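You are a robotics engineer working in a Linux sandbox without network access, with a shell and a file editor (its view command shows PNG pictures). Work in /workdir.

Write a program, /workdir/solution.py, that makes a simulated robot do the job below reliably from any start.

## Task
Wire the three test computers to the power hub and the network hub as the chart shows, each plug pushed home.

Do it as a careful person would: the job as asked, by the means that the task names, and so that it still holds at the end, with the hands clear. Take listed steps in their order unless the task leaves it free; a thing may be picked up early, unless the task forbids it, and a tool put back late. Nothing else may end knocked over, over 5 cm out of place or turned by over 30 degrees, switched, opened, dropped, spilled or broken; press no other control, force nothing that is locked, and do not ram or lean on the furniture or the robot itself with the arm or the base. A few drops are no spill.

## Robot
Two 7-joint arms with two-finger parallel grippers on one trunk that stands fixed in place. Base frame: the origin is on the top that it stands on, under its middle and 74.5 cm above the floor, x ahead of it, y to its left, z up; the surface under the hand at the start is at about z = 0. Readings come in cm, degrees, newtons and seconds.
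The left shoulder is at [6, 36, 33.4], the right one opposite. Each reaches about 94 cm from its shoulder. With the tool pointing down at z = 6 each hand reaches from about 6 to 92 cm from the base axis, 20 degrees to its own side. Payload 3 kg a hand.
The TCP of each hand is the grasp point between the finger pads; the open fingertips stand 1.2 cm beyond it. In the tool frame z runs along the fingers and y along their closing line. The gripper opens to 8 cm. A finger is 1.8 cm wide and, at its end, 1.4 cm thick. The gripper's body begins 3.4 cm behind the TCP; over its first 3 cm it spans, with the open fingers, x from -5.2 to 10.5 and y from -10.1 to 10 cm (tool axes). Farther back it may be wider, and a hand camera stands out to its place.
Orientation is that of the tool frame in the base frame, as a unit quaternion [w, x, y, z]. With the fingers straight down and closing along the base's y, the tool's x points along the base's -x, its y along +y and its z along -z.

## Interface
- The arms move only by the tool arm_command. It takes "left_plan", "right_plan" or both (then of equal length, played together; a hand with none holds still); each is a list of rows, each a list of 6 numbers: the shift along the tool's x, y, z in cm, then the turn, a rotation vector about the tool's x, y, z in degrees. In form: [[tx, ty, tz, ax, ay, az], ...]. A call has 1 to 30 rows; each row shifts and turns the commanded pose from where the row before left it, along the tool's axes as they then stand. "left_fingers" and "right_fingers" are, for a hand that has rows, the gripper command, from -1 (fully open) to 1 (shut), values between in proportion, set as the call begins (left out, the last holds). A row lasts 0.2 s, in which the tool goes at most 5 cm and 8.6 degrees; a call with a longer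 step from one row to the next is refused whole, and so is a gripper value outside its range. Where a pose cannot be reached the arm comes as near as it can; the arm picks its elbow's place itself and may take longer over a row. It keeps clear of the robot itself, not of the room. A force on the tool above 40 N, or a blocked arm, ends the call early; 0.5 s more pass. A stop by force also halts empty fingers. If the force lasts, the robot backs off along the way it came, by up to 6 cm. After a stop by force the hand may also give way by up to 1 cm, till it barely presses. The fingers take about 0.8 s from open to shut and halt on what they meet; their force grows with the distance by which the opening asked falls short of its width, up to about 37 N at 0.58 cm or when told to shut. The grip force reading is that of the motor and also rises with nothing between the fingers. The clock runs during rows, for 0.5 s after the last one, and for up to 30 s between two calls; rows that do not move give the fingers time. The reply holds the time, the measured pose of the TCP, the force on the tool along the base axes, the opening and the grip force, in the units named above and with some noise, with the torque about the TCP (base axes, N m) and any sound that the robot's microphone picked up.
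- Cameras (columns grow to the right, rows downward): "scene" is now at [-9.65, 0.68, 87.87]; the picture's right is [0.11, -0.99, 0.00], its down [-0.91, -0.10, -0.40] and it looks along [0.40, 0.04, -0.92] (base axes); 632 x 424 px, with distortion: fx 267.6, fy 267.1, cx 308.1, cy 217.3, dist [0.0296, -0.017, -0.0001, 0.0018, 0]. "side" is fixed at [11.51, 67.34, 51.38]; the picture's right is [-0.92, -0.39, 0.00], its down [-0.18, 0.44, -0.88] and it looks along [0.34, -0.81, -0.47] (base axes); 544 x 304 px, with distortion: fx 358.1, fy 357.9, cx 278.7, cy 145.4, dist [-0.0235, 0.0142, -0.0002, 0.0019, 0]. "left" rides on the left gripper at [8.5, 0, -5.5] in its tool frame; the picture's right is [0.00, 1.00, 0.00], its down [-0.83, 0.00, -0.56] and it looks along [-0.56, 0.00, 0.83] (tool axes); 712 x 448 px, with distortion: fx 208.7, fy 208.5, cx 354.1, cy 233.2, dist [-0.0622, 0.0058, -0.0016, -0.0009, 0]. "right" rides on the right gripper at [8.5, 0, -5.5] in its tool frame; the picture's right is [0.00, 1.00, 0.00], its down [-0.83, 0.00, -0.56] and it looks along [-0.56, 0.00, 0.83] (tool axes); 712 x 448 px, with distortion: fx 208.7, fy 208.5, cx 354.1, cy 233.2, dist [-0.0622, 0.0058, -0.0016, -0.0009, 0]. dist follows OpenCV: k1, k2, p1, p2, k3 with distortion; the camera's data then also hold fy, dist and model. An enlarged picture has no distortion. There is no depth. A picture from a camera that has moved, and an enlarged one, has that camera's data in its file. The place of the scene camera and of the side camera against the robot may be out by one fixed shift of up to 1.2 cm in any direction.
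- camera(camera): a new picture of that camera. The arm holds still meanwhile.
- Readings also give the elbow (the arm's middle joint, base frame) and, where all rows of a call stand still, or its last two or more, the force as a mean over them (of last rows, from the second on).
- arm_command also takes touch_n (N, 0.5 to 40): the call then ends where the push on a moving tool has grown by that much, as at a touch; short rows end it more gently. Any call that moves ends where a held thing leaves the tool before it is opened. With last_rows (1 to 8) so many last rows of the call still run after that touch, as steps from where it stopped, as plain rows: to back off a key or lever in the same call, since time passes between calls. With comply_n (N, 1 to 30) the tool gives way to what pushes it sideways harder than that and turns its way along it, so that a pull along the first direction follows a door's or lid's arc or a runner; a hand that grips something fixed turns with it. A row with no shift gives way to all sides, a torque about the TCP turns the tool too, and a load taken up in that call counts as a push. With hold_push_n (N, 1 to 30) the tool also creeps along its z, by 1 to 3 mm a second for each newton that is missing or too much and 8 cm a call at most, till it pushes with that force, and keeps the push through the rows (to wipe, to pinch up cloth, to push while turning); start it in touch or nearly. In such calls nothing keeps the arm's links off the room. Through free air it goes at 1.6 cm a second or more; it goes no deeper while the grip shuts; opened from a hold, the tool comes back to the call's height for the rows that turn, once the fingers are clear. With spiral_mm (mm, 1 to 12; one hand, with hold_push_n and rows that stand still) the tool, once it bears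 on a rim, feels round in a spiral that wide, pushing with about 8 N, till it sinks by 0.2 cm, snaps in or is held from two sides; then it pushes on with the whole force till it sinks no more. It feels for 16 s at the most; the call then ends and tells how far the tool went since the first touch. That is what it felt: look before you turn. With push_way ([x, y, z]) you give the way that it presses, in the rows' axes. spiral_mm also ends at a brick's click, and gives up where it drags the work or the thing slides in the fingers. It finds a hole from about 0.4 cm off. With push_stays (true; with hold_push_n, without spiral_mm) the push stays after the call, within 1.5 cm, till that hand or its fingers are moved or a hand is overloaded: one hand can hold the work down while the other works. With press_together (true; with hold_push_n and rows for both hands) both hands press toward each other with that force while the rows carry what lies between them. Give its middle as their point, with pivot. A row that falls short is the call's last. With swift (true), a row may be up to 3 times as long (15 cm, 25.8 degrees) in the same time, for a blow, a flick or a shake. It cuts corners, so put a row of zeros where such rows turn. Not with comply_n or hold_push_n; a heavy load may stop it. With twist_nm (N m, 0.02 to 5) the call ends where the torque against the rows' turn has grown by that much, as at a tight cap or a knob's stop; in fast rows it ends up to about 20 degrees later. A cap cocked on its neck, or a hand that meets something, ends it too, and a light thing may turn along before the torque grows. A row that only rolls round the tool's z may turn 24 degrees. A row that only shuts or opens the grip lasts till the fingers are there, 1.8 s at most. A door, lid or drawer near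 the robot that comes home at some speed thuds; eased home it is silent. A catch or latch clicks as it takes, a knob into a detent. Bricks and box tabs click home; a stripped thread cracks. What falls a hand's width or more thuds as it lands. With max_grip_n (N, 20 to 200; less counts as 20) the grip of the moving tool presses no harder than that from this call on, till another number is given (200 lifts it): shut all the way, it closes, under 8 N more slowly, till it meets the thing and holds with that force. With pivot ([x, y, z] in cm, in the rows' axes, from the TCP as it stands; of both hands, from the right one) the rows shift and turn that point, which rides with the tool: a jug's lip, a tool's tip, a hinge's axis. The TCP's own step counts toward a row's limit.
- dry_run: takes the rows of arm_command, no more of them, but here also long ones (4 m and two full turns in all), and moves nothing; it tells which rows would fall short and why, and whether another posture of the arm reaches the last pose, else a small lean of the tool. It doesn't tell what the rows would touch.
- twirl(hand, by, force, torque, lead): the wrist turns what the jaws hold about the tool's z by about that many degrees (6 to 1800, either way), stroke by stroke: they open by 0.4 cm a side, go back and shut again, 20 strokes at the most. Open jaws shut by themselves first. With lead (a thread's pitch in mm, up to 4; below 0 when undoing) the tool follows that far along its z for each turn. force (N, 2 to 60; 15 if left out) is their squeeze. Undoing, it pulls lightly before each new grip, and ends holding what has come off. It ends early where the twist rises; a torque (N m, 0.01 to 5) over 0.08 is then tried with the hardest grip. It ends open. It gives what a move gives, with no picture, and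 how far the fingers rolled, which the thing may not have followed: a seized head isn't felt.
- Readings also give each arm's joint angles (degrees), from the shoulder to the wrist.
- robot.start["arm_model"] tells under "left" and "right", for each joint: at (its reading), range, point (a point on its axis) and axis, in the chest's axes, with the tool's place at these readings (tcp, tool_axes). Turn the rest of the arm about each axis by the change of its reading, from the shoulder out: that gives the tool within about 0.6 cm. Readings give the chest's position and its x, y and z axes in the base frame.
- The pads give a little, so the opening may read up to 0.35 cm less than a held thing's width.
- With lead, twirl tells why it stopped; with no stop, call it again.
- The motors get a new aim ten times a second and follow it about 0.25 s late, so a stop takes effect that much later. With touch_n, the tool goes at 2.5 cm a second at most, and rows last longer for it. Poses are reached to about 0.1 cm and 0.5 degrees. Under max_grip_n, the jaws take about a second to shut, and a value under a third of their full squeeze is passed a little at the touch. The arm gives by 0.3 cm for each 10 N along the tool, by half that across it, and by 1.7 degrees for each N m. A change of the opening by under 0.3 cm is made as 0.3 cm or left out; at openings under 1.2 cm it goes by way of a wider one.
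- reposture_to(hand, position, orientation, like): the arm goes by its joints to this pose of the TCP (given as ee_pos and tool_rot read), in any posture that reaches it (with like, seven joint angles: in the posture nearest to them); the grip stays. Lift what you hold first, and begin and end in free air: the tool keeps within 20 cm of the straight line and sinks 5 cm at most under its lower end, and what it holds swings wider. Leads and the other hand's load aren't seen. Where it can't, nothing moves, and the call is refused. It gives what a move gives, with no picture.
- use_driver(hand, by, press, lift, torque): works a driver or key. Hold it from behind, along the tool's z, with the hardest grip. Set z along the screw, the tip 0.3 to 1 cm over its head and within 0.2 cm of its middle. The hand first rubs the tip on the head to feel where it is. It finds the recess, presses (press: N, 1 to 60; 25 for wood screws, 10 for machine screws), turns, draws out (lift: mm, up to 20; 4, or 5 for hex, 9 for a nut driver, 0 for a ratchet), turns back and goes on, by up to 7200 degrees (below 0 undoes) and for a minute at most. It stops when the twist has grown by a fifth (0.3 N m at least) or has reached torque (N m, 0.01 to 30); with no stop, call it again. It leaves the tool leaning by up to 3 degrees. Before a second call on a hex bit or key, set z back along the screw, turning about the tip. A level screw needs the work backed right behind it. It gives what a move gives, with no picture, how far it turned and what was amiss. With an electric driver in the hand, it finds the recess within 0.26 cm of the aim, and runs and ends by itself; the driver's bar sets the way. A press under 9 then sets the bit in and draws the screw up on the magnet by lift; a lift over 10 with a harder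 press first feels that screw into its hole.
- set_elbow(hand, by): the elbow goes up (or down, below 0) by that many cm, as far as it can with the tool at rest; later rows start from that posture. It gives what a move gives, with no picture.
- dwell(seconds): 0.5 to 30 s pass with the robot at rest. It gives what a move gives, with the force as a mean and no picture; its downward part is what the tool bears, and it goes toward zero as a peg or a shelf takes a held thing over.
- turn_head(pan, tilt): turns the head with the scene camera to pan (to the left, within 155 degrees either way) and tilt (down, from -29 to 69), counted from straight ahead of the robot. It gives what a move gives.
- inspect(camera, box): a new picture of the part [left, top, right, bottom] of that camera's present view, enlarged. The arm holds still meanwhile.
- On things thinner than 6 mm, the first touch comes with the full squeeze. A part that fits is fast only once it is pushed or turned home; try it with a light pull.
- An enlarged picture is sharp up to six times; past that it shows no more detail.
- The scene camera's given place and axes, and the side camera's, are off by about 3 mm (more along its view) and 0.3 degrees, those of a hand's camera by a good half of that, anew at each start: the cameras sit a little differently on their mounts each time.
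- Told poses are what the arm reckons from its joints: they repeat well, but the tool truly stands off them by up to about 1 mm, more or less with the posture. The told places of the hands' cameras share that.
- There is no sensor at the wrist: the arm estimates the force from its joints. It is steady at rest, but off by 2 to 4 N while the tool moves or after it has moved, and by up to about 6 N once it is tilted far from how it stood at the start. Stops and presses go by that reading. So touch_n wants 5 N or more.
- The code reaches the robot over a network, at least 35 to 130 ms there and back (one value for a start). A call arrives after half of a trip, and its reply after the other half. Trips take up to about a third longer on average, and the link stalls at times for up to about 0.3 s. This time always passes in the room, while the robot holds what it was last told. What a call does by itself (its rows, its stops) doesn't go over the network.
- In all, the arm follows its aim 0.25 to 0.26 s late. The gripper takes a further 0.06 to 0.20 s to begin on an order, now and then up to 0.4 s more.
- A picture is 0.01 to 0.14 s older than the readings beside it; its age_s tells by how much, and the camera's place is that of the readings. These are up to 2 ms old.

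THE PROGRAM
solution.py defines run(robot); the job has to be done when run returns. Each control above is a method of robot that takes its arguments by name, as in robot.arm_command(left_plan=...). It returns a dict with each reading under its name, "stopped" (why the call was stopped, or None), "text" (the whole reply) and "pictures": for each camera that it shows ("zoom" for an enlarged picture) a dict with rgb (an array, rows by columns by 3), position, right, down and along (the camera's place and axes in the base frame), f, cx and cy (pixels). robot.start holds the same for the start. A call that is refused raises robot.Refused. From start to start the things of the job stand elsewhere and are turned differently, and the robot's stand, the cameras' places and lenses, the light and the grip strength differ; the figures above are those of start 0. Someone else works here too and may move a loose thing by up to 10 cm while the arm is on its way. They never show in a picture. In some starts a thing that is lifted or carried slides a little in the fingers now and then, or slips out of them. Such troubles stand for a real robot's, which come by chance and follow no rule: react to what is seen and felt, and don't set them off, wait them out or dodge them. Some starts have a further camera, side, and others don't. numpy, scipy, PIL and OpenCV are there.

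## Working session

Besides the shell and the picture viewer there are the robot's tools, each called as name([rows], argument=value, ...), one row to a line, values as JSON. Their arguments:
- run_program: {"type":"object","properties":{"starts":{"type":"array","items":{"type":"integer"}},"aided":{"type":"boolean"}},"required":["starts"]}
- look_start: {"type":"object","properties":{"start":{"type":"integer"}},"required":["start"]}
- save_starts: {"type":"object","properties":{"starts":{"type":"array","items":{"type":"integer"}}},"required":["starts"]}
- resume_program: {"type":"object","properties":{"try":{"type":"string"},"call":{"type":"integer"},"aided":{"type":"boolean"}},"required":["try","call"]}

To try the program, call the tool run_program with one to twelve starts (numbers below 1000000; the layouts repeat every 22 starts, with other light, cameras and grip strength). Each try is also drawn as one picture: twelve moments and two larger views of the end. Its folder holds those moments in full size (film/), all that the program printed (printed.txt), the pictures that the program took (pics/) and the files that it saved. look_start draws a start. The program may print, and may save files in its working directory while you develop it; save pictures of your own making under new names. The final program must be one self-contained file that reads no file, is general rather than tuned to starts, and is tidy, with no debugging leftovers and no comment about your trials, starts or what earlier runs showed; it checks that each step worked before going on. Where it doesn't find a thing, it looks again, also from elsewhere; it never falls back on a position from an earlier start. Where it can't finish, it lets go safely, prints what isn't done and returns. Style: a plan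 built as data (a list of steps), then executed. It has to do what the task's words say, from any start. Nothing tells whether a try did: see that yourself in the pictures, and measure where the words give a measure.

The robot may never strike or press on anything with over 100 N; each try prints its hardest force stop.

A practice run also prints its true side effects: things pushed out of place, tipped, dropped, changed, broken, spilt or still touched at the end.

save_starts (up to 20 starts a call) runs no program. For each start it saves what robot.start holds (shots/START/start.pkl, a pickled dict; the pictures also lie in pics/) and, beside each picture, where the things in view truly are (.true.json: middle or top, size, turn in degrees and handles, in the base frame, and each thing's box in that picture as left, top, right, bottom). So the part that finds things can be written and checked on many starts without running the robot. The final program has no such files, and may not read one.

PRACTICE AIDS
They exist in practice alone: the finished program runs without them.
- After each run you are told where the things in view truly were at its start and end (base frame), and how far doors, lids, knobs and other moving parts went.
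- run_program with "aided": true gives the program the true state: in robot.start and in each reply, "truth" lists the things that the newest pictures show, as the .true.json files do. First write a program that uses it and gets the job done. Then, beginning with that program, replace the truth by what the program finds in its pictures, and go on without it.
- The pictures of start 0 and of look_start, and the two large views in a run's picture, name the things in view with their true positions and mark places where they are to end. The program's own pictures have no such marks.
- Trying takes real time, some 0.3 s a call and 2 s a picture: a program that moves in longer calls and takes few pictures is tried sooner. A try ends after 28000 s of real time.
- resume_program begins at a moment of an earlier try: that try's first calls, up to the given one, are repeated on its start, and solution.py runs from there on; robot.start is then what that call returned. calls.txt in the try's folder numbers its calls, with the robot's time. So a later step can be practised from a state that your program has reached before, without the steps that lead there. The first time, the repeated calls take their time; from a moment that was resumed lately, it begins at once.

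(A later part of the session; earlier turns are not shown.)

```bash
cd /workdir; cat dev/parts/50_grasp.py
```

```text
# ------------------------------------------------------------------ where the hand fits

FINGER, TRAVEL_Z, SWEEP_LIFT, LOOK_GAP = 1.45, 7.4, 1.22, 1.6
HEAD_POST = np.array([-10.0, 0.0])
ROBOT_FEET = ((0.0, 0.0, 6.5), (4.0, 36.0, 12.8), (4.0, -36.0, 12.8))
HAND_BULGES, BULGE_ROOM = np.array([[0, 7, -7], [0, -7, -7], [8.5, 0, -6], [0, 0, -FLANGE]]), [14.0, 14.0, 13.0, 18.0]
NEAREST, ROOMY = 6.8, 9.0
HAND_UNDERSIDE = np.concatenate([block([-2.15, 0.0, 2.15], np.linspace(-10.3, 10.3, 21), [-3.4]),
                                 block([-2.15, 2.15], np.linspace(-10.3, 10.3, 11), [-5.5]),
                                 block([-5.4, -4.1, -2.9], [-1.9, 0.0, 1.9], [-4.4, -6.0]),
                                 block([7.5, 9.6], [-1.7, 0.0, 1.7], [-5.1]), block([11.0], [-1.7, 1.7], [-7.0])])
FINGER_OUTLINE = np.concatenate([block([-0.9, 0.9], [0.0, FINGER], [1.2, 0.3, -0.5, -1.0]),
                                 block([-1.05, 1.05], [2.7], [-2.1])])


class Room:
    """What a hand has to keep clear of, and where its arm can go next, or after it has passed through some poses."""

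    def __init__(self, hand, seated, loops, via=()):
        self.rig, self.arm, self.unreached = hand.rig, hand.arm, hand.unreached
        self.seats, self.loops = [socket.y for socket in seated], list(loops.values())
        self.joints, self.pose = hand.joints, hand.aim
        if via:
            self.joints, self.pose = self.arm.follow(self.joints, [self.pose, *via])[-1], via[-1]

    def top(self, points):
        """The height to keep above: over the rig, its rail, its plugs, what stands beside the work, and the robot."""
        x, y, _ = np.moveaxis(in_rig(self.rig, points), -1, 0)
        top = np.where(np.abs(y) > 45, np.inf, np.where(np.abs(y) > 36, 3.6, 0.0))
        for foot_x, foot_y, radius in ROBOT_FEET:
            top[np.hypot(points[:, 0] - foot_x, points[:, 1] - foot_y) < radius] = np.inf
        top = np.maximum(top, 2.4 * ((x > -1.0) & (np.abs(y) < RIG_HALF + 3)))
        for seat in self.seats:
            under = np.abs(y - seat) < np.interp(x, [-7.0, -6.0, -3.4, -2.9], [0.0, 0.7, 0.75, 1.1])
            top = np.maximum(top, under * np.interp(x, [-4.0, -3.0], [4.4, 5.0]))
        return np.maximum(top, (BOX_TOP + 0.25) * ((x > -0.35) & (np.abs(y) < RIG_HALF + 0.4)))

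    def clears(self, pose, opening):
        axes, finger = pose.axes, FINGER_OUTLINE + [0, opening / 2, 0]
        points = pose.place + np.concatenate([HAND_UNDERSIDE, finger, finger * [1, -1, 1]]) @ axes.T
        return bool((points[:, 2] > self.top(points)).all() and points[:len(HAND_UNDERSIDE), 2].min() > 1.5
                    and abs(in_rig(self.rig, pose.place - FLANGE * axes[:, 2])[1]) < 39)

    def admits(self, pose, opening):
        return self.arm.may_reach(pose) and self.clears(pose, opening)

    def retreat(self, pose):
        """The way up from the work to where the hand may turn and travel freely, toward the middle of its reach."""
        reach = at_height(pose.place - self.arm.shoulder, 0.0)
        far = np.linalg.norm(reach) > 60
        shift, pitch = (-2 * unit(reach), pose.pitch) if far else (2 * heading(self.rig[3]), -10.0)
        way = pose.at(TRAVEL_Z + 2), Pose(at_height(pose.place + shift, 20.0), pose.yaw, pitch)
        return [step for step in way if step.place[2] > pose.place[2] + 0.5]

    def passes(self, *poses):
        """Whether the arm can go through poses and up again, clear of its stops, the robot itself and the side wall."""
        if any(np.linalg.norm(pose.place - other.place) < 4 and abs(pose.yaw - other.yaw) < 45
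               for pose in poses for other in self.unreached):
            return False
        way = [self.pose, *poses, *self.retreat(poses[-1])]
        bulges = np.array([pose.place + HAND_BULGES @ pose.axes.T for pose in steps_between(way, 4.0, 15.0)])
        if (np.linalg.norm(bulges[..., :2] - self.arm.shoulder[:2] * [1, -1], axis=-1) < BULGE_ROOM).any():
            return False
        course = self.arm.follow(self.joints, way)
        elbows = np.array([self.arm.frames(joints)[2][3] for joints in course[::2]])
        return (self.arm.within_range(course) and in_rig(self.rig, elbows)[:, 1].min() > -35.0
                and np.linalg.norm(elbows[:, :2] - HEAD_POST, axis=1).min() > 17)


class Clutter:
    """All that lies round some plugs of a lead and their cables: rigid is the other plugs, soft is the cables."""

    def __init__(self, bench, *plugs):
        self.bench, self.own, others = bench, bench.maps[plugs[0].colour], bench.others(plugs[0].colour)
        same = self.own
        for plug in plugs:
            forward = heading(plug.yaw)[:2]
            width = max(plug.width, SHAPES[plug.kind].width) + 0.45
            width += 0.9 * abs((plug.xy - bench.eye[:2]) @ heading(plug.yaw + 90)[:2]) / bench.eye[2]
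            same = same * (1 - np.maximum(bench.stroke(plug.xy + np.outer([-1.1, 1.7], forward), width),
                                          bench.stroke(np.concatenate([[plug.xy], plug.cable[:40]]), 0.9)))
            same = np.maximum(same, self.cable_across(plug, width))
            others = others * (1 - bench.stroke(plug.xy + np.outer([1.5, 2.1], forward), width))
        self.rigid = np.zeros_like(same)
        for other in bench.plugs:
            apart = all(np.linalg.norm(other.xy - plug.xy) > 0.9 for plug in plugs)
            if apart and other.score > 0.55 and other.width > 0.8:
                self.rigid = np.maximum(self.rigid, self.outline(other))
        self.soft = (smoothstep(np.maximum(same, others), 0.35, 0.7) * (1 - self.rigid)).astype(np.float32)

    def cable_across(self, plug, width):
        """A map of the cable of a plug's own colour that shows on both its sides, and so runs across it."""
        half = width / 2 + 0.2
        sides = plug.xy + spun(patch_of(np.arange(-3.0, 3.01, 0.1), [-half, half]), np.array(plug.yaw))
        shares = ndimage.uniform_filter1d(self.bench.at(self.own, sides).reshape(-1, 2), 3, axis=0)
        return self.bench.stroke(sides.reshape(-1, 2, 2)[shares.argmax(0), [0, 1]], CABLE) * (shares.max(0).min() > 0.8)

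    def outline(self, plug):
        shape = SHAPES[plug.kind]
        front, half = BODY / 2 + shape.tip, shape.width / 2
        corners = np.array([[front, half], [front, -half], [-1.3, -half], [-1.9, 0.0], [-1.3, half]])
        corners = np.round(self.bench.pixels(plug.xy + spun(corners, np.array(plug.yaw)))).astype(np.int32)
        return cv2.fillPoly(np.zeros(self.bench.seen.shape, np.float32), [corners], 1.0)

    def area(self, image, xy, yaw, xs, ys):
        """How many square cm of a map lie in a pair of strips, one on each side of a heading."""
        across = np.linspace(*ys, max(int((ys[1] - ys[0]) / 0.15), 2))
        grid = patch_of(np.linspace(*xs, int((xs[1] - xs[0]) / 0.2)), np.concatenate([across, -across]))
        share = self.bench.at(image, np.asarray(xy)[..., None, :] + spun(grid, np.array(yaw))).mean(-1)
        return 2 * (xs[1] - xs[0]) * (ys[1] - ys[0]) * share

    def hindrance(self, xy, yaw, opening):
        """How much is in the way of fingers that come down either side of a point."""
        inner, outer = opening / 2, opening / 2 + FINGER
        strips = ((self.rigid, 25.0, (0.0, outer + 0.15)), (self.rigid, 1.0, (outer, outer + 0.6)),
                  (self.soft, 1.8, (0.0, inner)), (self.soft, 0.7, (inner, outer + 0.1)))
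        return sum(weight * self.area(image, xy, yaw, (-1.15, 1.0), ys) for image, weight, ys in strips)


# ------------------------------------------------------------------ taking a plug

Hold = namedtuple("Hold", "behind xy yaw width most_skew most_lift")
Grasp = namedtuple("Grasp", "cost hold yaw pitch roll opening backward direct entry leave",
                   defaults=[False, None, None])
BODY_GRIPS, PITCHES, ROLLS = (0.0, 0.7), (4, 12, 20, -4, -10, -16, -22, -30), (0, 5, 10)


def roll_lift(roll, opening):
    """How much higher rolled fingers take a plug, since the lower one has to stay off the bench."""
    return (opening / 2 + FINGER - 0.7) * abs(np.sin(np.radians(roll)))


def finger_pose(xy, yaw, pitch, roll=0.0, opening=0.0):
    """The pose with the fingertips just off the bench and their pads either side of a point."""
    lean = np.radians(pitch)
    above = 1.2 * np.cos(lean) + 0.87 * abs(np.sin(lean)) - 0.43 + roll_lift(roll, opening)
    axis = at_height(xy, 0.55 + 0.7 * abs(np.sin(np.radians(roll))))
    return Pose(axis + turn(yaw, 0.0, roll) @ [-0.15 - 0.95 * np.tan(lean), 0.0, above], yaw, pitch, roll)


def grasp_pose(grasp):
    return finger_pose(grasp.hold.xy, grasp.yaw, grasp.pitch, grasp.roll, grasp.opening)


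def planned_grip(kind, pitch, behind, lift=0.0):
    """A grip is where a plug's middle is ahead of the TCP and above it, and the hand's pitch against the plug."""
    ahead, _, above = [behind, 0.0, SHAPES[kind].height / 2 - lift] - finger_pose(np.zeros(2), 0.0, pitch).place
    return np.array([ahead, above, pitch])


def pushing_pose(rig, socket, grip, depth, tilt=0.0):
    """The pose that puts the tip of a held plug so deep into a socket."""
    to_tip = [grip[0] + BODY / 2 + SHAPES[socket.kind].tip, 0.0, grip[1]]
    return Pose(on_rig(rig, [depth, socket.y, 0.0]) - turn(rig[3], tilt) @ to_tip, rig[3], grip[2] + tilt)


def holds_on(plug, kind):
    """The places at which the fingers can take a plug: its body, its relief and the cable behind it."""
    forward, width = heading(plug.yaw)[:2], max(plug.width, SHAPES[kind].width)
    most_skew, most_lift = {"patch": (30.0, 0.45), "flat": (24.0, 0.33), "round": (24.0, 0.2)}[kind]
    holds = [Hold(behind, plug.xy - behind * forward, plug.yaw, width, most_skew, most_lift) for behind in BODY_GRIPS]
    holds.append(Hold(TAIL + 0.2, plug.xy - (TAIL + 0.2) * forward, plug.yaw, 0.7, 30.0, 0.17))
    return holds + [Hold(TAIL + 0.5 * k, plug.cable[k], yaw_of(plug.cable[k - 2] - plug.cable[k + 2]), CABLE, 36.0, 0.0)
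                    for k in (2, 4, 6, 9, 12, *range(14, 35, 2)) if k < len(plug.cable) - 2]


def choose_entry(clutter, room, xy, pose, opening):
    """Where shut fingers come down beside the cables that cross a point, to sweep them aside; None if none do."""
    if clutter.area(clutter.soft, xy, pose.yaw, (-1.4, 1.2), (0.0, opening / 2 + 0.6)) < 0.04:
        return None
    offsets = patch_of(*[np.arange(-4.5, 4.6, 0.3)] * 2)
    shifts = spun(offsets, np.array(pose.yaw))
    costs = (4 * clutter.area(clutter.soft, xy + shifts, pose.yaw, (-1.25, 1.1), (0.0, FINGER + 0.15))
             + 0.15 * np.linalg.norm(offsets, axis=1) + 0.15 * np.maximum(-offsets[:, 0], 0))
    entries = (pose.moved([*shift, SWEEP_LIFT]) for shift in shifts[np.argsort(costs)])
    return next((entry for entry in entries if room.admits(entry, 0.0)), None)


def choose_leave(clutter, room, plug, pose, entry, opening):
    """The low pose to which a plug is drawn back, out from under cables, before it is lifted.

    None if it lies open, or if the fingers would pull along a cable that crosses behind them.
    """
    leave = pose.moved(0.5 * UP - 3.0 * heading(plug.yaw))
    way = (leave.place - (entry or pose).place)[:2]
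    covered = clutter.area(clutter.soft, plug.xy, plug.yaw, (-1.4, 3.0), (0.0, 1.6)) > 0.04
    length = np.linalg.norm(way)
    barred = clutter.area(clutter.soft, leave.place[:2], yaw_of(way), (0.3 - length, 0.9), (0.0, 1.0)) > 0.25
    return leave if covered and not barred and room.admits(leave, opening) else None


def ways_to_take(clutter, room, holds, failures):
    """All grasps on some holds, each with the trouble that it promises in itself."""
    for hold in holds:
        thin = hold.behind > TAIL
        trouble = 2.5 * sum(np.linalg.norm(hold.xy - failure) < 0.9 for failure in failures)
        if thin:
            trouble += 8 * (1 - clutter.bench.at(clutter.own, hold.xy + patch_of(*[[-0.1, 0, 0.1]] * 2)).max())
            trouble += 6 * sum(smoothstep(abs(within([loop], [hold.xy])), 2.2, 1.0) for loop in room.loops)
        for skew, half_turns in itertools.product(np.linspace(-1, 1, 7) * hold.most_skew, (-2, -1, 0, 1, 2)):
            yaw, backward = hold.yaw + skew + 180 * half_turns, half_turns % 2 == 1
            pitches = [pitch for pitch in PITCHES if room.arm.may_reach(finger_pose(hold.xy, yaw, pitch))]
            for narrow, play in enumerate((1.6, 0.9) if thin else (0.85, 0.55)) if pitches else ():
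                opening = hold.width / np.cos(np.radians(skew)) + 1.8 * abs(np.tan(np.radians(skew))) + play
                cost = (trouble + (skew / 24) ** 2 + 0.6 * narrow + 1.5 * backward
                        + (1 + 2 * thin) * clutter.hindrance(hold.xy, yaw, opening))
                for pitch, roll in itertools.product(pitches, ROLLS):
                    if roll_lift(roll, opening) <= hold.most_lift:
                        yield Grasp(float(cost + 3 * roll_lift(roll, opening)), hold, yaw, pitch,
                                    -roll * np.sign(wrap(yaw - room.rig[3])), opening, backward)


def first_workable(clutter, room, grasps, leave_from, onward):
    """The cheapest grasp that hand and arm can carry out, with how it is entered and left.

    leave_from(pose, entry, opening) gives the low pose to go to first, if any; onward(grasp) lists the later poses.
    """
    barred = set()
    for grasp in sorted(grasps, key=lambda grasp: grasp.cost):
        pose, sort = grasp_pose(grasp), (grasp.hold.behind // 3, grasp.yaw // 15, grasp.pitch, grasp.direct)
        if sort not in barred and room.clears(pose, grasp.opening):
            entry = choose_entry(clutter, room, grasp.hold.xy, pose, grasp.opening)
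            leave = leave_from(pose, entry, grasp.opening)
            last = leave or pose
            path = [pose.at(TRAVEL_Z + 1), entry or pose, pose, last, last.at(TRAVEL_Z), *onward(grasp)]
            if room.clears(last, grasp.opening) and room.passes(*path):
                return grasp._replace(entry=entry, leave=leave)
            barred.add(sort)
    return None


def choose_grasp(bench, room, plug, socket, failures, droop):
    """The best way to take a plug: by its body, ready for its socket, or else anywhere that lets it be moved.

    droop is how far its nose is expected to point down.
    """
    clutter, shape, grasps = Clutter(bench, plug), SHAPES[socket.kind], []
    grips = {(behind, pitch): planned_grip(socket.kind, pitch + droop, behind)
             for behind, pitch in itertools.product(BODY_GRIPS, PITCHES)}
    ready = {key for key, grip in grips.items()
             if room.admits(pushing_pose(room.rig, socket, grip, shape.tip), shape.width)}
    holds = [hold for hold in holds_on(plug, socket.kind) if hold.behind < 11]
    to_other_leg = {hold.behind: np.linalg.norm(plug.partner.half[:25] - hold.xy, axis=1).min() for hold in holds}
    for grasp in ways_to_take(clutter, room, holds, failures):
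        behind = grasp.hold.behind
        direct = (behind, grasp.pitch) in ready and not grasp.backward
        cost = grasp.cost + 0.02 * abs(grasp.pitch + droop - 4) + (0.6 * behind if direct else 3.5 + 0.25 * behind)
        cost += 5 * (behind > TAIL) * smoothstep(to_other_leg[behind], 1.4, 0.8)
        grasps.append(grasp._replace(cost=cost, direct=direct))

    def onward(grasp):
        if not grasp.direct:
            return []
        before, home = (pushing_pose(room.rig, socket, grips[grasp.hold.behind, grasp.pitch], depth)
                        for depth in (-LOOK_GAP, 1.5))
        return [before.at(TRAVEL_Z), before, home]

    return first_workable(clutter, room, grasps, functools.partial(choose_leave, clutter, room, plug), onward)


def choose_drag(bench, room, plug, costs, motion, failures):
    """The best way to take the cable behind a plug and move it along the bench.

    costs(hold) tells how ill a hold suits, and motion(pose) where the hand is to go from a pose.
    """
    clutter = Clutter(bench, plug)
    holds = [hold for hold in holds_on(plug, plug.kind) if hold.behind > TAIL + 1 and costs(hold) < 4]
    grasps = [grasp._replace(cost=grasp.cost + 0.02 * abs(grasp.pitch - 4) + costs(grasp.hold))
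              for grasp in ways_to_take(clutter, room, holds, failures)]
    return first_workable(clutter, room, [grasp for grasp in grasps if grasp.cost < 6],
                          lambda pose, *_: motion(pose).moved(0.5 * UP), lambda _: [])


def choose_draw(bench, room, plug, shift, failures):
    """How to take a lead, best at its fold, and draw it along."""
    return choose_drag(bench, room, plug, lambda hold: min(0.5 * abs(hold.behind - TAIL - CABLE_LENGTH / 2), 1.5),
                       lambda pose: pose.moved(shift), failures)


def way_back(bench, lead):
    """The shift that takes a lead well clear of the rig; None if it lies far enough or would run into others."""
    depth = min(depth_of(bench.rig, plug.xy) for plug in lead)
    if depth > NEAREST:
        return None
    clutter, inward, options = Clutter(bench, *lead), 0.6 * across_of(bench.rig, middle_of(lead)), []
    for angle in np.arange(-45.0, 46.0, 7.5):
        shift = (depth - ROOMY) / np.cos(np.radians(angle)) * heading(bench.rig[3] + angle)
        met = sum(clutter.area(3 * clutter.rigid + clutter.soft, plug.xy + np.outer([0.3, 0.65, 1.0], shift[:2]),
                               plug.yaw, (-2.3, 2.5), (0.0, 1.8)).max() for plug in lead)
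        options.append((met + 0.012 * abs(angle - inward), shift))
    cost, shift = min(options, key=lambda option: option[0])
    return shift if cost < 1.2 or depth < 3.0 else None


def choose_fetch(bench, room, plug, failures):
    """How to take the cable of a plug and pull it into the open, without straining its other end."""
    shift = 7.0 * unit(unit(at_height(plug.cable[16] - plug.xy, 0.0)) - heading(bench.rig[3]))

    def costs(hold):
        strain = np.linalg.norm(hold.xy + shift[:2] - plug.partner.tail) + hold.behind - CABLE_LENGTH + 2
        return 0.2 * abs(hold.behind - 8) + 2 * max(strain, 0.0)

    return choose_drag(bench, room, plug, costs, lambda pose: pose.moved(shift), failures)


def choose_rake(bench, room, plug, failures):
    """How shut fingers can draw back a cable that runs along the rig, too near to it to be taken."""
    clutter, forward, line, grasps = Clutter(bench, plug), heading(bench.rig[3]), plug.half, []
    for k, skew, aside in itertools.product(range(25), (0.0, 20.0, -20.0), (0.0, 0.7, -0.7)):
        yaw = bench.rig[3] + skew
        slant = abs(unit(line[k + 2] - line[k]) @ heading(yaw)[:2])
        hold = Hold(k / 2, line[k] + turn(yaw)[:2, :2] @ [1.5 + 0.4 * (k < 5) + 2 * slant, aside], yaw, 0.0, 0.0, 0.0)
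        cost = (0.1 * abs(k - 6) + 3 * slant + 0.02 * abs(skew) + abs(aside) + clutter.hindrance(hold.xy, yaw, 0.0)
                + 2.5 * sum(np.linalg.norm(hold.xy - failure) < 0.9 for failure in failures))
        if slant < 0.75 and depth_of(bench.rig, line[k]) < ROOMY:
            grasps += [Grasp(float(cost + 0.02 * abs(pitch - 4)), hold, yaw, pitch, 0.0, 0.0, False)
                       for pitch in PITCHES if room.arm.may_reach(finger_pose(hold.xy, yaw, pitch))]
    return first_workable(clutter, room, grasps, lambda pose, *_: pose.moved(-6.0 * forward), lambda _: [])


def choose_swing(bench, room, plug, side, failures):
    """How to take a lead behind the hung wires and get one plug out from under them: back, and to a side."""
    clutter, fold, options = Clutter(bench, plug), plug.cable[32], []
    front = np.array([plug.xy, plug.xy + BODY * heading(plug.yaw)[:2], *plug.cable[:13:3]])

    def swung(points, angle, back):
        return fold + spun(points - fold + back * unit(plug.cable[14] - plug.xy), np.array(angle))

    def costs(hold):
        return 0.15 * hold.behind + max(within(room.loops, [hold.xy]) + 2.5, 0.0)

    def motion(pose):
        place = swung(pose.place[None, :2], *best)[0]
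        return pose._replace(place=at_height(place, pose.place[2]), yaw=pose.yaw + best[0])

    for angle, back in itertools.product(np.arange(-60.0, 61.0, 6.0), (0.0, 2.0, 4.0, 6.0, 8.0)):
        moved, yaw = swung(front, angle, back), plug.yaw + angle
        options.append((0.03 * abs(angle) - 0.01 * side * angle + 0.15 * back
                        + np.interp(within(room.loops, moved), [-3.0, -1.8, 8.0], [0.0, 0.5, 12.0])
                        + 0.5 * max(9 - depth_of(bench.rig, moved[0]), 0.0)
                        + 0.02 * max(abs(wrap(yaw - bench.rig[3])) - 65, 0)
                        + clutter.area(2 * clutter.rigid + 0.5 * clutter.soft, moved[0], yaw, (-2.5, 3.0), (0.0, 3.0)),
                        angle, back))
    best = min(options)[1:]
    return choose_drag(bench, room, plug, costs, motion, failures) if any(best) else None


def choose_rest(bench, room, plug, grasp, socket, side, pitches, failures):
    """The pose at which to let go so that a plug lies free, turned toward the rig, on that side of its other end.

    The stiff cable should be drawn out on the way, since it rises in an arch when it is pushed together. The hand
    should stay within the loops of the hung cables that lie over it, or it drags them along. Where only one arm
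    reaches the socket, the plug must not lie too near that arm's shoulder.
    """
    rig, clutter, held, behind = bench.rig, Clutter(bench, plug), room.pose, grasp.hold.behind
    facing = held.yaw + 180 * grasp.backward
    over = [loop for loop in room.loops if within([loop], [held.place[:2]]) > -1.5]
    spots = patch_of(np.arange(-20.0, -4.9, 1.0), np.arange(-30.0, 29.1, 1.0))
    xy = rig[:2] + spots @ turn(rig[3])[:2, :2].T
    gap, options = side * (spots[:, 1] - across_of(rig, plug.partner.xy)), []
    goal = on_rig(rig, [0.0, socket.y, 0.0])[:2]
    near, far = sorted(room.arm.shoulder[:2] * [[1, 1], [1, -1]], key=lambda shoulder: np.linalg.norm(goal - shoulder))
    cramped = np.maximum(29 - np.linalg.norm(xy - near, axis=1), 0) * (np.linalg.norm(goal - far) > 78)
    for outward in (0.0, 20.0, 40.0, side * wrap(facing - rig[3])):
        yaw = rig[3] + side * outward
        holds = xy - behind * heading(yaw)[:2]
        span, shift = np.linalg.norm(holds - plug.partner.tail, axis=1), holds - held.place[:2]
        pushed = (10 * (heading(yaw) - heading(facing))[:2] - shift) @ heading(facing)[:2]
        costs = (2.5 * clutter.area(clutter.rigid, xy, yaw, (-2.5, 3.5), (0.0, 3.6))
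                 + 0.6 * clutter.area(clutter.soft, xy, yaw, (-2.0, 3.0), (0.0, 2.8))
                 + clutter.area(clutter.rigid + 0.3 * clutter.soft, xy, yaw, (-2.0 - max(behind, 3), -2.0), (0.0, 2.2))
                 + 0.15 * np.linalg.norm(shift, axis=1) + 0.35 * np.maximum(pushed, 0)
                 + np.interp(spots[:, 0], [-20, -10, -7, -5], [1.2, 0.0, 2.0, 7.0]) + 1.5 * cramped
                 + 0.02 * np.abs(outward - np.clip(2.5 * (gap - 4), 0, 35)) + 0.03 * max(abs(outward) - 45, 0)
                 + 0.5 * np.maximum(4 - gap, 0) + 0.1 * np.maximum(16 - span, 0) + 2 * np.maximum(span + behind - 26, 0)
                 + sum(3.0 * (np.linalg.norm(xy - place, axis=1) < 2.5) for place in failures)
                 + sum(np.array([max(1 - within([loop], [hold]), 0.0) for hold in holds]) for loop in over))
        options += [(cost + 0.5 * rank, hold, held.yaw + wrap(yaw - facing), pitch)
                    for cost, hold in zip(costs, holds) for rank, pitch in enumerate(pitches)]
    rests = (finger_pose(*option[1:]) for option in sorted(options, key=lambda option: option[0]))
    rests = itertools.islice((rest for rest in rests if room.admits(rest, 2.5)), 300)
    return next((rest for rest in rests if room.passes(rest.at(4.0), rest)), None)
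```

```bash
cd /workdir; cat dev/parts/70_hand.py; cat dev/harness.py; cat dev/ed.py
```

```text
# ------------------------------------------------------------------ the hands

STILL = [0.0] * 6


class Hand:
    """One hand: keeps the pose it was last told, moves it along straight lines and takes its pictures.

    rig is where the rig stands by this hand's own reckoning, shift how far its camera sits from its told place,
    unreached the poses that it has fallen short of.
    """

    def __init__(self, robot, name, sounds):
        self.robot, self.name, self.arm = robot, name, Arm(robot.start, name)
        self.lens = robot.start["pictures"][name]
        self.rig, self.shift, self.sounds, self.unreached = None, np.zeros(3), sounds, []
        self.aim = Pose(None, 0.0, 0.0)
        self.read(robot.start)
        self.take_measured()

    def read(self, reply):
        w, x, y, z = reply[f"{self.name}_tool_rot"]
        self.tcp = np.array(reply[f"{self.name}_ee_pos"], float)
        self.axes = Rotation.from_quat([x, y, z, w]).as_matrix()
        self.opening = float(reply[f"{self.name}_grip_width"])
        self.joints = np.array(reply[f"{self.name}_joint angles"], float)
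        self.stopped = reply.get("stopped")
        self.listen(reply)

    def listen(self, reply):
        self.sounds += [sound for sound in str(reply.get("heard")).split(", ") if sound in ("snap", "pop")]

    def take_measured(self):
        """Takes the measured pose for the one last told."""
        yaw, roll, pitch = Rotation.from_matrix(self.axes @ TOOL_DOWN).as_euler("ZXY", degrees=True)
        self.aim, self.aim_axes = Pose(self.tcp, self.aim.yaw + wrap(yaw - self.aim.yaw), -pitch, roll), self.axes

    def command(self, rows, opening=None, **options):
        if opening is not None:
            options[f"{self.name}_fingers"] = float(np.clip(1 - opening / 4, -1, 1))
        self.read(self.robot.arm_command(**{f"{self.name}_plan": rows}, **options))

    def rows_to(self, points):
        rows, place, axes = [], self.aim.place, self.aim_axes
        for point in points:
            spin = Rotation.from_matrix(axes.T @ point.axes).as_rotvec(degrees=True)
            spin *= min(1.0, 8.4 / (np.linalg.norm(spin) + 1e-9))
            rows.append([float(v) for v in (*(axes.T @ (point.place - place)), *spin)])
            place, axes = point.place, axes @ Rotation.from_rotvec(spin, degrees=True).as_matrix()
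        return rows, axes

    def move(self, *poses, stride=4.0, rest=0, opening=None, loaded=False, **options):
        """Goes through poses in straight lines and tells whether it got to the last.

        A loaded hand gives way, so its measured pose says nothing about the one it was told.
        """
        points = steps_between([self.aim, *poses], stride, 6.5)
        for first in range(0, len(points), 27):
            part, start = points[first:first + 27], self.aim
            rows, axes = self.rows_to(part)
            self.command(rows + [STILL] * (rest if part[-1] is points[-1] else 0), opening, **options)
            self.aim, self.aim_axes = part[-1], axes
            if self.stopped:
                self.take_measured()
                if "on the row's line" in self.stopped and np.allclose(start[1:], part[-1][1:]) and len(poses) == 1:
                    way = unit(part[-1].place - start.place)
                    self.aim, self.aim_axes = start.moved(((self.tcp - start.place) @ way) * way), axes
                return False
        off = np.linalg.norm(self.tcp - self.aim.place)
        skew = np.degrees(Rotation.from_matrix(self.axes.T @ self.aim_axes).magnitude())
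        if not loaded and (off > (0.09 if rest else 0.4) or skew > (0.7 if rest else 2.0)):
            self.take_measured()
        return loaded or (off < 0.8 and skew < 4.0)

    def shift_by(self, offset, **options):
        return self.move(self.aim.moved(offset), **options)

    def rise_to(self, z, **options):
        return self.aim.place[2] >= z or self.move(self.aim.at(z), **options)

    def swing_to(self, pose):
        """Goes by the joints to a pose in free air, with the elbow over the line from the shoulder to the hand."""
        x, y, z, w = map(float, Rotation.from_matrix(pose.axes).as_quat())
        try:
            self.read(self.robot.reposture_to(hand=self.name, position=pose.place.tolist(), orientation=[w, x, y, z],
                                              like=list(map(float, self.arm.upright(pose, self.joints)))))
        except self.robot.Refused:
            return self.move(pose)
        self.aim = pose
        self.take_measured()
        return not self.stopped

    def park(self):
        """Goes up out of the other arm's way."""
        self.swing_to(Pose(self.arm.shoulder + [40.0, 0.0, 40.0], 0.0, 30.0))

    @property
    def gripped(self):
        """The width of what the shut fingers hold, which is a little more than their opening since the pads give."""
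        return self.opening + 0.07

    def set_fingers(self, opening):
        self.command([STILL] * 4, opening)

    def look(self, point, zoom):
        """A picture of the hand's camera, enlarged round a point."""
        right, down, along = CAMERA_AXES @ self.axes.T
        whole = View({**self.lens, "position": self.tcp + self.axes @ CAMERA_PLACE,
                      "right": right, "down": down, "along": along}, self.shift)
        half = whole.size / zoom / 2
        middle = np.clip(whole.project(point), half, whole.size - half)
        box = [int(round(v)) for v in (*(middle - half), *(middle + half))]
        reply = self.robot.inspect(camera=self.name, box=box)
        self.listen(reply)
        return View(reply["pictures"]["zoom"], self.shift)


def camera_pose(eye, yaw, pitch):
    """The hand's pose that puts its camera at a place."""
    pose = Pose(eye, yaw, pitch)
    return pose.moved(-pose.axes @ CAMERA_PLACE)


# ---- development harness
import pickle,time as _time
_LOG=open('log.txt','w');_N=[0];_S={'t':0,'truth':None,'n':0,'h':'right','q':{}}
def _f(x):
    if isinstance(x,Plug): return '<%s %s %s y%.0f s%.2f w%.2f%s>'%(x.colour,x.kind,np.round(x.xy,1),x.yaw,x.score,x.width,' @'+x.socket.name if x.socket else ' pinned'*bool(x.pinned))
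    if isinstance(x,Grasp): p=grasp_pose(x);return 'G(%s y%.0f p%.0f r%.0f o%.1f b%.1f%s%s c%.1f)'%(np.round(p.place,1),*p[1:],x.opening,x.hold.behind,' back' if x.backward else '',' direct' if x.direct else '',x.cost)+(' in'+str(np.round((x.entry.place-p.place)[:2],1)) if x.entry else '')+(' leave' if x.leave else '')
    if isinstance(x,Pose): return 'P(%s y%.0f p%.0f r%.0f)'%(np.round(x.place,1),*x[1:])
    if isinstance(x,Socket): return x.name
    if isinstance(x,Hand): return x.name
    if isinstance(x,End): return 'E(%s %s t%.1f %s)'%(_f(x.plug),x.socket.name,x.trouble,_f(x.hooked))
    if isinstance(x,Wire): return x.sockets[0].name+'-'+x.sockets[1].name
    if isinstance(x,Bench): return 'B%02d'%x.n
    if isinstance(x,(tuple,list)): return '('+' '.join(map(_f,x))+')'
    if isinstance(x,np.ndarray): return np.array2string(np.round(x,2),suppress_small=True)
    if isinstance(x,float): return '%.2f'%x
    return str(x)
def log(*a): print(*map(_f,a),file=_LOG,flush=True)
class Spy:
    def __init__(s,r): s.r=r;s.start=r.start;s.Refused=r.Refused;s.n=0
    def __getattr__(s,n):
        def f(**k):
            o=getattr(s.r,n)(**k);s.n+=1;_S['n']=s.n
            h=_S['h']='left' if 'left_plan' in k or 'left' in (k.get('hand'),k.get('camera')) else 'right'
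            if 'truth' in o: _S['truth']=o['truth']
            if h+'_wrist_force' not in o: return o
            _S['force']=o[h+'_wrist_force'];_S['torque']=o[h+'_ft_torque'];_S['t']=o['t'];p=np.array(o[h+'_ee_pos'])
            st=o.get('stopped')
            if st and not (o.get('heard')=='snap' and 'as was asked' in st): log('      stop#%d'%s.n,st.split('): ')[-1][:60].replace('the force on the tool changed by as much as was asked; the c','touch'),p)
            if 'spiral_mm' in k: log('      spiral#%d'%s.n,p)
            if o.get('heard'): log('      heard#%d'%s.n,o['heard'],p)
            if o['right_elbow'][1]<-44: log('      elbow',o['right_elbow'])
            return o
        return f
def _wrap(owner,name,args=lambda a:(),after=lambda a,r:(r,)):
    fn=getattr(owner,name) if owner else globals()[name]
    def g(*a,**k):
        r=fn(*a,**k);log('  #%d'%_S['n'],name,*args(a),'->',*after(a,r));return r
    setattr(owner,name,g) if owner else globals().__setitem__(name,g)
_bi=Bench.__init__
def _keep(views): return [{**v.__dict__,'rgb':cv2.imencode('.png',v.rgb.astype(np.uint8))[1]} for v in views]
def _init(s,views,rig,middle,half,step=0.1):
    _bi(s,views,rig,middle,half,step);_N[0]+=1;s.n=_N[0]
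    pickle.dump((_keep(views),rig,middle,half,step,_S['truth']),open('b%02d.pkl'%s.n,'wb'))
Bench.__init__=_init
_wrap(Job,'calibrate',lambda a:a[1:],lambda a,r:(r,a[1].rig,a[1].shift))
_wrap(Job,'plan_wiring')
_ce=Job.choose_end
def _ce2(s,*a):
    r=_ce(s,*a);log('  #%d'%_S['n'],*(('chosen',r[1],r[2],r[0].socket,s.hand) if r else ('choose_end -> None',)))
    if r and _S['truth']:
        T=[t for t in _S['truth'] if 'plug' in t['name'] and np.linalg.norm(np.array(t['centre'][:2])-r[1].xy)<1.2]
        if T: log('      truth',{k:v for k,v in T[0].items() if k not in('name','box','corners')})
    return r
Job.choose_end=_ce2
_mv=Hand.move
def _mv2(s,*poses,**k):
    q=s.arm.follow(s.joints,[s.aim,*poses])[-1];r=_mv(s,*poses,**k)
    e=np.linalg.norm(s.arm.frames(q)[2][3]-s.arm.frames(s.joints)[2][3])
    if not s.stopped and (e>3 or not r): log('      jump#%d'%_S['n'],r,e,np.round(q),np.round(s.joints),poses[-1])
    return r
Hand.move=_mv2
_sh=sits_home
def sits_home(view,rig,socket):
    r=_sh(view,rig,socket);_N[0]+=1;log('      seat',_N[0],socket,r)
    pickle.dump((_keep([view]),rig,socket.name),open('s%02d.pkl'%_N[0],'wb'));return r
_mg=measure_grip
def measure_grip(views,kind,planned):
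    r=_mg(views,kind,planned);_N[0]+=1
    pickle.dump((_keep(views),kind,planned,r),open('g%02d.pkl'%_N[0],'wb'))
    log('      grip' if r is planned else '      regrip',_N[0],planned,None if r is None else r-planned);return r
_pu=Job.pick_up
def _pu2(s,*a):
    k=len(s.seated);_S['idle']=_S.get('idle',0)+1 if k<=_S.get('best',-1) else 0;_S['best']=max(k,_S.get('best',-1))
    if _S['idle']>(9 if k else 10) or _S["t"]>1800: log('ABORT');raise SystemExit
    return _pu(s,*a)
Job.pick_up=_pu2
_wrap(Job,'tip_over',lambda a:a[1:])
_wd=Job.withdraw
def _wd2(s):
    n=_S['n'];_wd(s)
    if _S["n"]-n>5: log('      snag#%d'%n,_S['n']-n)
Job.withdraw=_wd2
_wrap(Job,'press_home',lambda a:a[1:])
_wrap(Job,'check_seats',lambda a:a[1:],lambda a,r:(len(a[0].seated),))
_wrap(Job,'loose_leads',lambda a:a[1:])
_wrap(Job,'look_closely')
_wrap(Job,'loose_ends')
_wrap(None,'choose_grasp',lambda a:(a[0],'L' if a[1].arm.side>0 else 'R'))
_wrap(None,'still_there',lambda a:a[:1])
_sf=Hand.set_fingers
def _sf2(s,o):
    _sf(s,o)
    if o==0: _S['w']=_S.get('w',[])+[s.gripped]
Hand.set_fingers=_sf2
_wrap(Job,'pick_up',after=lambda a,r:(r,_S.pop('w',[]),a[0].hand.tcp[2]-grasp_pose(a[2]).place[2]))
_sq=Job.square_up
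def _sq2(s,*a):
    r=_sq(s,*a)
    if 'w' in _S: log('      squared',_S.pop('w'),r.roll)
    return r
Job.square_up=_sq2
_wrap(None,'choose_draw',lambda a:(a[0],'L' if a[1].arm.side>0 else 'R',a[2],a[3]))
_wrap(None,'choose_swing',lambda a:(a[0],'L' if a[1].arm.side>0 else 'R',a[2]),lambda a,r:(r,r and r.leave))
_wrap(None,'choose_fetch',lambda a:(a[0],'L' if a[1].arm.side>0 else 'R',a[2]),lambda a,r:(r,r and r.leave))
_wrap(None,'choose_rake',lambda a:(a[0],'L' if a[1].arm.side>0 else 'R',a[2]),lambda a,r:(r,r and r.leave))
_wrap(Job,'put_down',lambda a:a[1:],lambda a,r:())
_wrap(Job,'push_in',lambda a:a[1:2])
_wrap(Job,'connect',lambda a:a[1:2],lambda a,r:(r,'t=%.0f cpu=%.0f'%(_S['t'],_time.process_time()),'\n'))
_run=run
def run(robot):
    try: _run(Spy(robot))
    except SystemExit: print('aborted')
def edit(p,*pairs):
    p='/workdir/dev/'+p;s=open(p).read()
    for a,b in pairs:
        if isinstance(a,tuple):
            i=s.find(a[0]);j=s.find(a[1],i) if a[1] else len(s)
            if min(i,j)<0: print('FAILED',p,a);continue
            s=s[:i]+b+s[j:]
        elif s.count(a)!=1: print('FAILED',p,a,s.count(a))
        else: s=s.replace(a,b)
    open(p,'w').write(s)
```

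```bash
cd /workdir; cat tmp/t28.py; python tmp/t28.py | tail -60; grep -n "^CABLE\|^BODY\|TAIL =" dev/parts/*.py
```

```text
import re,glob,collections
rows=[]
for d in sorted(glob.glob('/workdir/runs/0[34]*')):
    try: L=open(d+'/log.txt').read().split('\n')
    except: continue
    cands=[];chosen=None;stops=[];st=None
    for l in L:
        s=re.sub(r'\s+',' ',l.strip()).replace('[ ','[').replace(' ]',']')
        if 'loose_leads' in s: cands=[];chosen=None;stops=[];st=None
        m=re.search(r'(choose_draw|choose_swing|choose_fetch) B\d+ (\w) .*-> G\((\[.*?\]) y(\S+) p(\S+) r(\S+) o(\S+) b(\S+).*? c([\d.]+)\)( in\[.*?\])?',s)
        if m: cands.append(m.groups())
        m=re.search(r'(chosen) <.*G\((\[.*?\]) y(\S+) p(\S+) r(\S+) o(\S+) b(\S+).*? c([\d.]+)\)( in\[.*?\])?',s)
        if m: g=m.groups();chosen=(g[0],s.split()[-1][0].upper(),*g[1:])
        if 'touch' in s: stops.append(s.split()[-1].rstrip(']'))
        if 'still_there' in s: st=s.split()[-1]
        m=re.search(r'#(\d+) pick_up -> (\w+) \((.*?)\) (\S+)',s)
        if m:
            g=chosen or (cands and min(cands,key=lambda c:float(c[8])+0.0))
            if g and float(g[7])>2.3 and st!='False': rows.append((d.split('/')[-1],m[1],m[2],m[3],m[4],g,stops,len(cands)))
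by=collections.defaultdict(lambda:[0,0])
for r in rows:
    k=(r[5][4],bool(r[5][9]));by[k][r[2]=='False']+=1
for k in sorted(by,key=lambda k:(int(k[0]),k[1])): print(k,by[k])
for r in rows:
    if r[2]=='False': print(*r)
print('ok widths',[(r[5][4],r[3],r[4]) for r in rows if r[2]=='True' and int(r[5][4])<-5])
('-30', False) [13, 2]
('-30', True) [2, 1]
('-22', False) [19, 1]
('-22', True) [4, 1]
('-16', False) [26, 0]
('-16', True) [3, 1]
('-10', False) [31, 0]
('-4', False) [27, 1]
('-4', True) [4, 0]
('4', False) [196, 4]
('4', True) [15, 2]
('12', False) [22, 2]
('12', True) [7, 7]
('20', False) [10, 1]
('20', True) [1, 0]
030_start62 283 False 0.07 5.92 ('chosen', 'L', '[31.2 -10.2 1.5]', '-11', '12', '-0', '2.0', '6.8', '5.4', None) [] 0
030_start62 314 False 0.07 5.98 ('chosen', 'L', '[32.6 -10.4 1.5]', '-11', '20', '-0', '2.0', '5.3', '6.0', None) [] 0
036_start128 331 False 0.07 18.58 ('chosen', 'L', '[30.9 -30.4 1.5]', '23', '12', '0', '1.7', '6.8', '8.7', ' in[0.6 0.9]') [] 0
036_start128 463 False 0.07 18.54 ('chosen', 'L', '[29.4 -32.2 1.5]', '29', '12', '0', '1.7', '9.3', '9.7', ' in[0.5 -1.5]') ['1.8'] 0
036_start128 481 False 0.07 18.53 ('chosen', 'L', '[30. -31.2 1.5]', '28', '12', '0', '1.7', '8.3', '11.9', ' in[-0. 1.3]') [] 0
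036_start128 496 False 0.07 18.45 ('chosen', 'L', '[31.2 -30.3 1.5]', '21', '12', '0', '2.1', '6.8', '11.6', ' in[-0.1 0.3]') ['1.81'] 0
040_start172 658 False 1.55 0.07 0.07 18.30 ('chosen', 'L', '[31.5 -10.3 1.7]', '-237', '-16', '-5', '1.9', '2.5', '12.2', ' in[2. 0.2]') [] 0
041_start194 388 False 0.07 18.54 ('chosen', 'R', '[30.4 -1.2 1.5]', '15', '12', '0', '2.4', '9.3', '12.2', None) [] 0
041_start194 478 False 0.07 0.07 18.72 ('chosen', 'L', '[30.1 -3.4 1.4]', '8', '4', '0', '2.4', '8.3', '6.7', None) [] 0
042_start108 558 False 0.07 18.54 ('chosen', 'L', '[32.2 4.7 1.5]', '-4', '12', '-0', '2.7', '10.3', '27.1', ' in[-0.2 -2.1]') [] 0
043_start108 28 False 0.07 18.55 ('choose_fetch', 'R', '[32.6 8.8 1.5]', '21', '12', '0', '2.0', '16.3', '3.8', ' in[-0.2 0.6]') [] 1
044_start113 410 False 0.19 18.53 ('chosen', 'L', '[25.5 -34.1 1.6]', '10', '-22', '0', '2.0', '6.8', '6.2', None) [] 0
044_start113 439 False 0.19 18.37 ('choose_swing', 'L', '[23. -26.8 1.6]', '6', '-30', '0', '2.4', '8.3', '2.2', None) [] 1
044_start114 264 False 0.07 18.61 ('choose_swing', 'L', '[27.2 7.9 1.4]', '-117', '4', '-0', '2.0', '16.3', '2.5', None) [] 2
044_start114 277 False 0.07 18.61 ('choose_swing', 'L', '[27. 6.7 1.4]', '-103', '4', '-0', '2.0', '15.3', '2.3', None) [] 2
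044_start114 288 False  18.57 ('choose_swing', 'L', '[27.4 7.6 1.4]', '-121', '4', '-0', '2.0', '16.3', '2.4', None) ['1.95'] 2
044_start133 250 False 0.07 18.65 ('choose_draw', 'L', '[35.2 -19.6 1.4]', '43', '-4', '0', '1.7', '8.3', '2.5', None) [] 2
049_start146 210 False 0.07 18.49 ('choose_swing', 'L', '[21.6 -23.9 1.6]', '-15', '-22', '-0', '2.0', '11.3', '4.0', ' in[-0.2 -0.6]') [] 1
049_start146 226 False 0.07 18.39 ('choose_swing', 'L', '[21.1 -23.6 1.6]', '-11', '-30', '-0', '2.0', '12.3', '4.5', ' in[-0.2 -0.9]') ['1.86'] 1
049_start153 318 False 0.19 18.45 ('choose_swing', 'L', '[25.8 -27.6 1.6]', '34', '-30', '0', '2.0', '6.8', '1.7', None) [] 1
049_start238 387 False 0.07 18.68 ('chosen', 'L', '[30.4 -36.5 1.4]', '-39', '4', '-0', '1.3', '9.3', '16.3', ' in[-0.8 -0.9]') [] 0
049_start238 405 False 0.07 18.48 ('chosen', 'L', '[32. -37.5 1.5]', '-22', '12', '-0', '1.7', '6.8', '16.4', ' in[-0.6 -1.4]') ['1.79'] 0
049_start238 418 False  18.64 ('chosen', 'L', '[31. -36.4 1.4]', '-25', '4', '-0', '1.7', '8.3', '16.1', ' in[-0.4 -0.8]') [] 0
ok widths [('-10', '0.39', '0.07'), ('-16', '0.32', '0.04'), ('-10', '0.32', '0.04'), ('-22', '0.29', '0.02'), ('-10', '0.34', '-0.01'), ('-10', '0.34', '0.03'), ('-16', '0.37', '0.07'), ('-22', '0.25', '0.03'), ('-30', '0.27', '0.12'), ('-22', '0.27', '0.08'), ('-22', '1.39 0.27', '0.04'), ('-10', '0.35', '-0.01'), ('-30', '0.23', '0.05'), ('-22', '0.27', '0.03'), ('-10', '0.29', '-0.04'), ('-22', '0.33', '0.05'), ('-22', '0.30', '0.03'), ('-30', '0.20', '0.28'), ('-22', '0.30', '0.28'), ('-16', '0.30', '0.05'), ('-30', '0.26', '-0.03'), ('-10', '0.43', '-0.01'), ('-30', '0.39', '-0.00'), ('-22', '0.07 1.35 1.55 0.27', '0.06'), ('-22', '0.27', '0.16'), ('-30', '0.31', '0.33'), ('-16', '0.31', '-0.04'), ('-30', '0.27', '0.12'),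 ('-10', '0.35', '-0.00'), ('-16', '0.30', '0.05'), ('-16', '0.29', '0.11'), ('-10', '0.35', '-0.01'), ('-10', '0.37', '-0.07'), ('-22', '0.30', '0.05'), ('-16', '0.31', '-0.00'), ('-22', '0.31', '0.07'), ('-10', '0.32', '-0.00'), ('-16', '0.30', '-0.03'), ('-16', '0.30', '-0.00'), ('-16', '0.21', '0.15'), ('-16', '0.27', '0.04'), ('-30', '0.24', '-0.00'), ('-10', '0.32', '-0.03'), ('-22', '0.30', '0.08'), ('-22', '0.30', '-0.04'), ('-10', '0.32', '-0.02'), ('-10', '0.34', '-0.08'), ('-16', '0.28', '0.05'), ('-10', '0.36', '-0.04'), ('-16', '0.34', '0.03'), ('-22', '0.21', '0.01'), ('-30', '0.27', '-0.04'), ('-10', '0.34', '0.01'), ('-16', '0.27', '0.14'), ('-22', '0.21', '0.07'), ('-30', '0.31', '-0.01'), ('-10', '0.34', '-0.03'), ('-16', '0.30', '-0.04'), ('-16', '0.30', '0.07'), ('-22', '0.27', '0.00'), ('-10', '0.35', '-0.03'), ('-22', '0.31', '0.01'), ('-16', '0.36', '-0.01'), ('-10', '0.36', '0.05'), ('-16', '0.30', '0.02'), ('-16', '0.31', '-0.03'), ('-30', '0.21', '0.05'), ('-10', '0.35', '-0.09'), ('-10', '0.30', '0.04'), ('-10', '0.33', '-0.04'), ('-22', '0.22', '0.06'), ('-16', '0.29', '-0.01'), ('-22', '0.28', '0.02'), ('-10', '0.29', '0.06'), ('-10', '0.35', '-0.10'), ('-10', '0.29', '-0.00'), ('-22', '0.29', '-0.06'), ('-16', '0.34', '-0.04'), ('-16', '0.32', '0.01'), ('-16', '0.29', '0.03'), ('-16', '0.29', '0.06'), ('-30', '0.32', '-0.05'), ('-22', '0.29', '-0.01'), ('-16', '0.32', '0.04'), ('-10', '0.35', '-0.00'), ('-16', '0.32', '0.08'), ('-22', '0.27', '0.04'), ('-10', '0.33', '-0.01'), ('-10', '0.33', '0.03'), ('-16', '0.28', '0.06'), ('-10', '0.37', '0.03'), ('-10', '0.33', '0.05'), ('-30', '0.25', '-0.00'), ('-16', '0.35', '0.04'), ('-16', '0.31', '0.02'), ('-30', '0.31', '0.01'), ('-30', '0.25', '-0.01'), ('-10', '0.36', '-0.05')]
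dev/parts/40_leads.py:9:BODY, RELIEF, CABLE, CABLE_LENGTH = 2.6, 1.0, 0.39, 32.0
dev/parts/50_grasp.py:127:BODY_GRIPS, PITCHES, ROLLS = (0.0, 0.7), (4, 12, 20, -4, -10, -16, -22, -30), (0, 5, 10)
```

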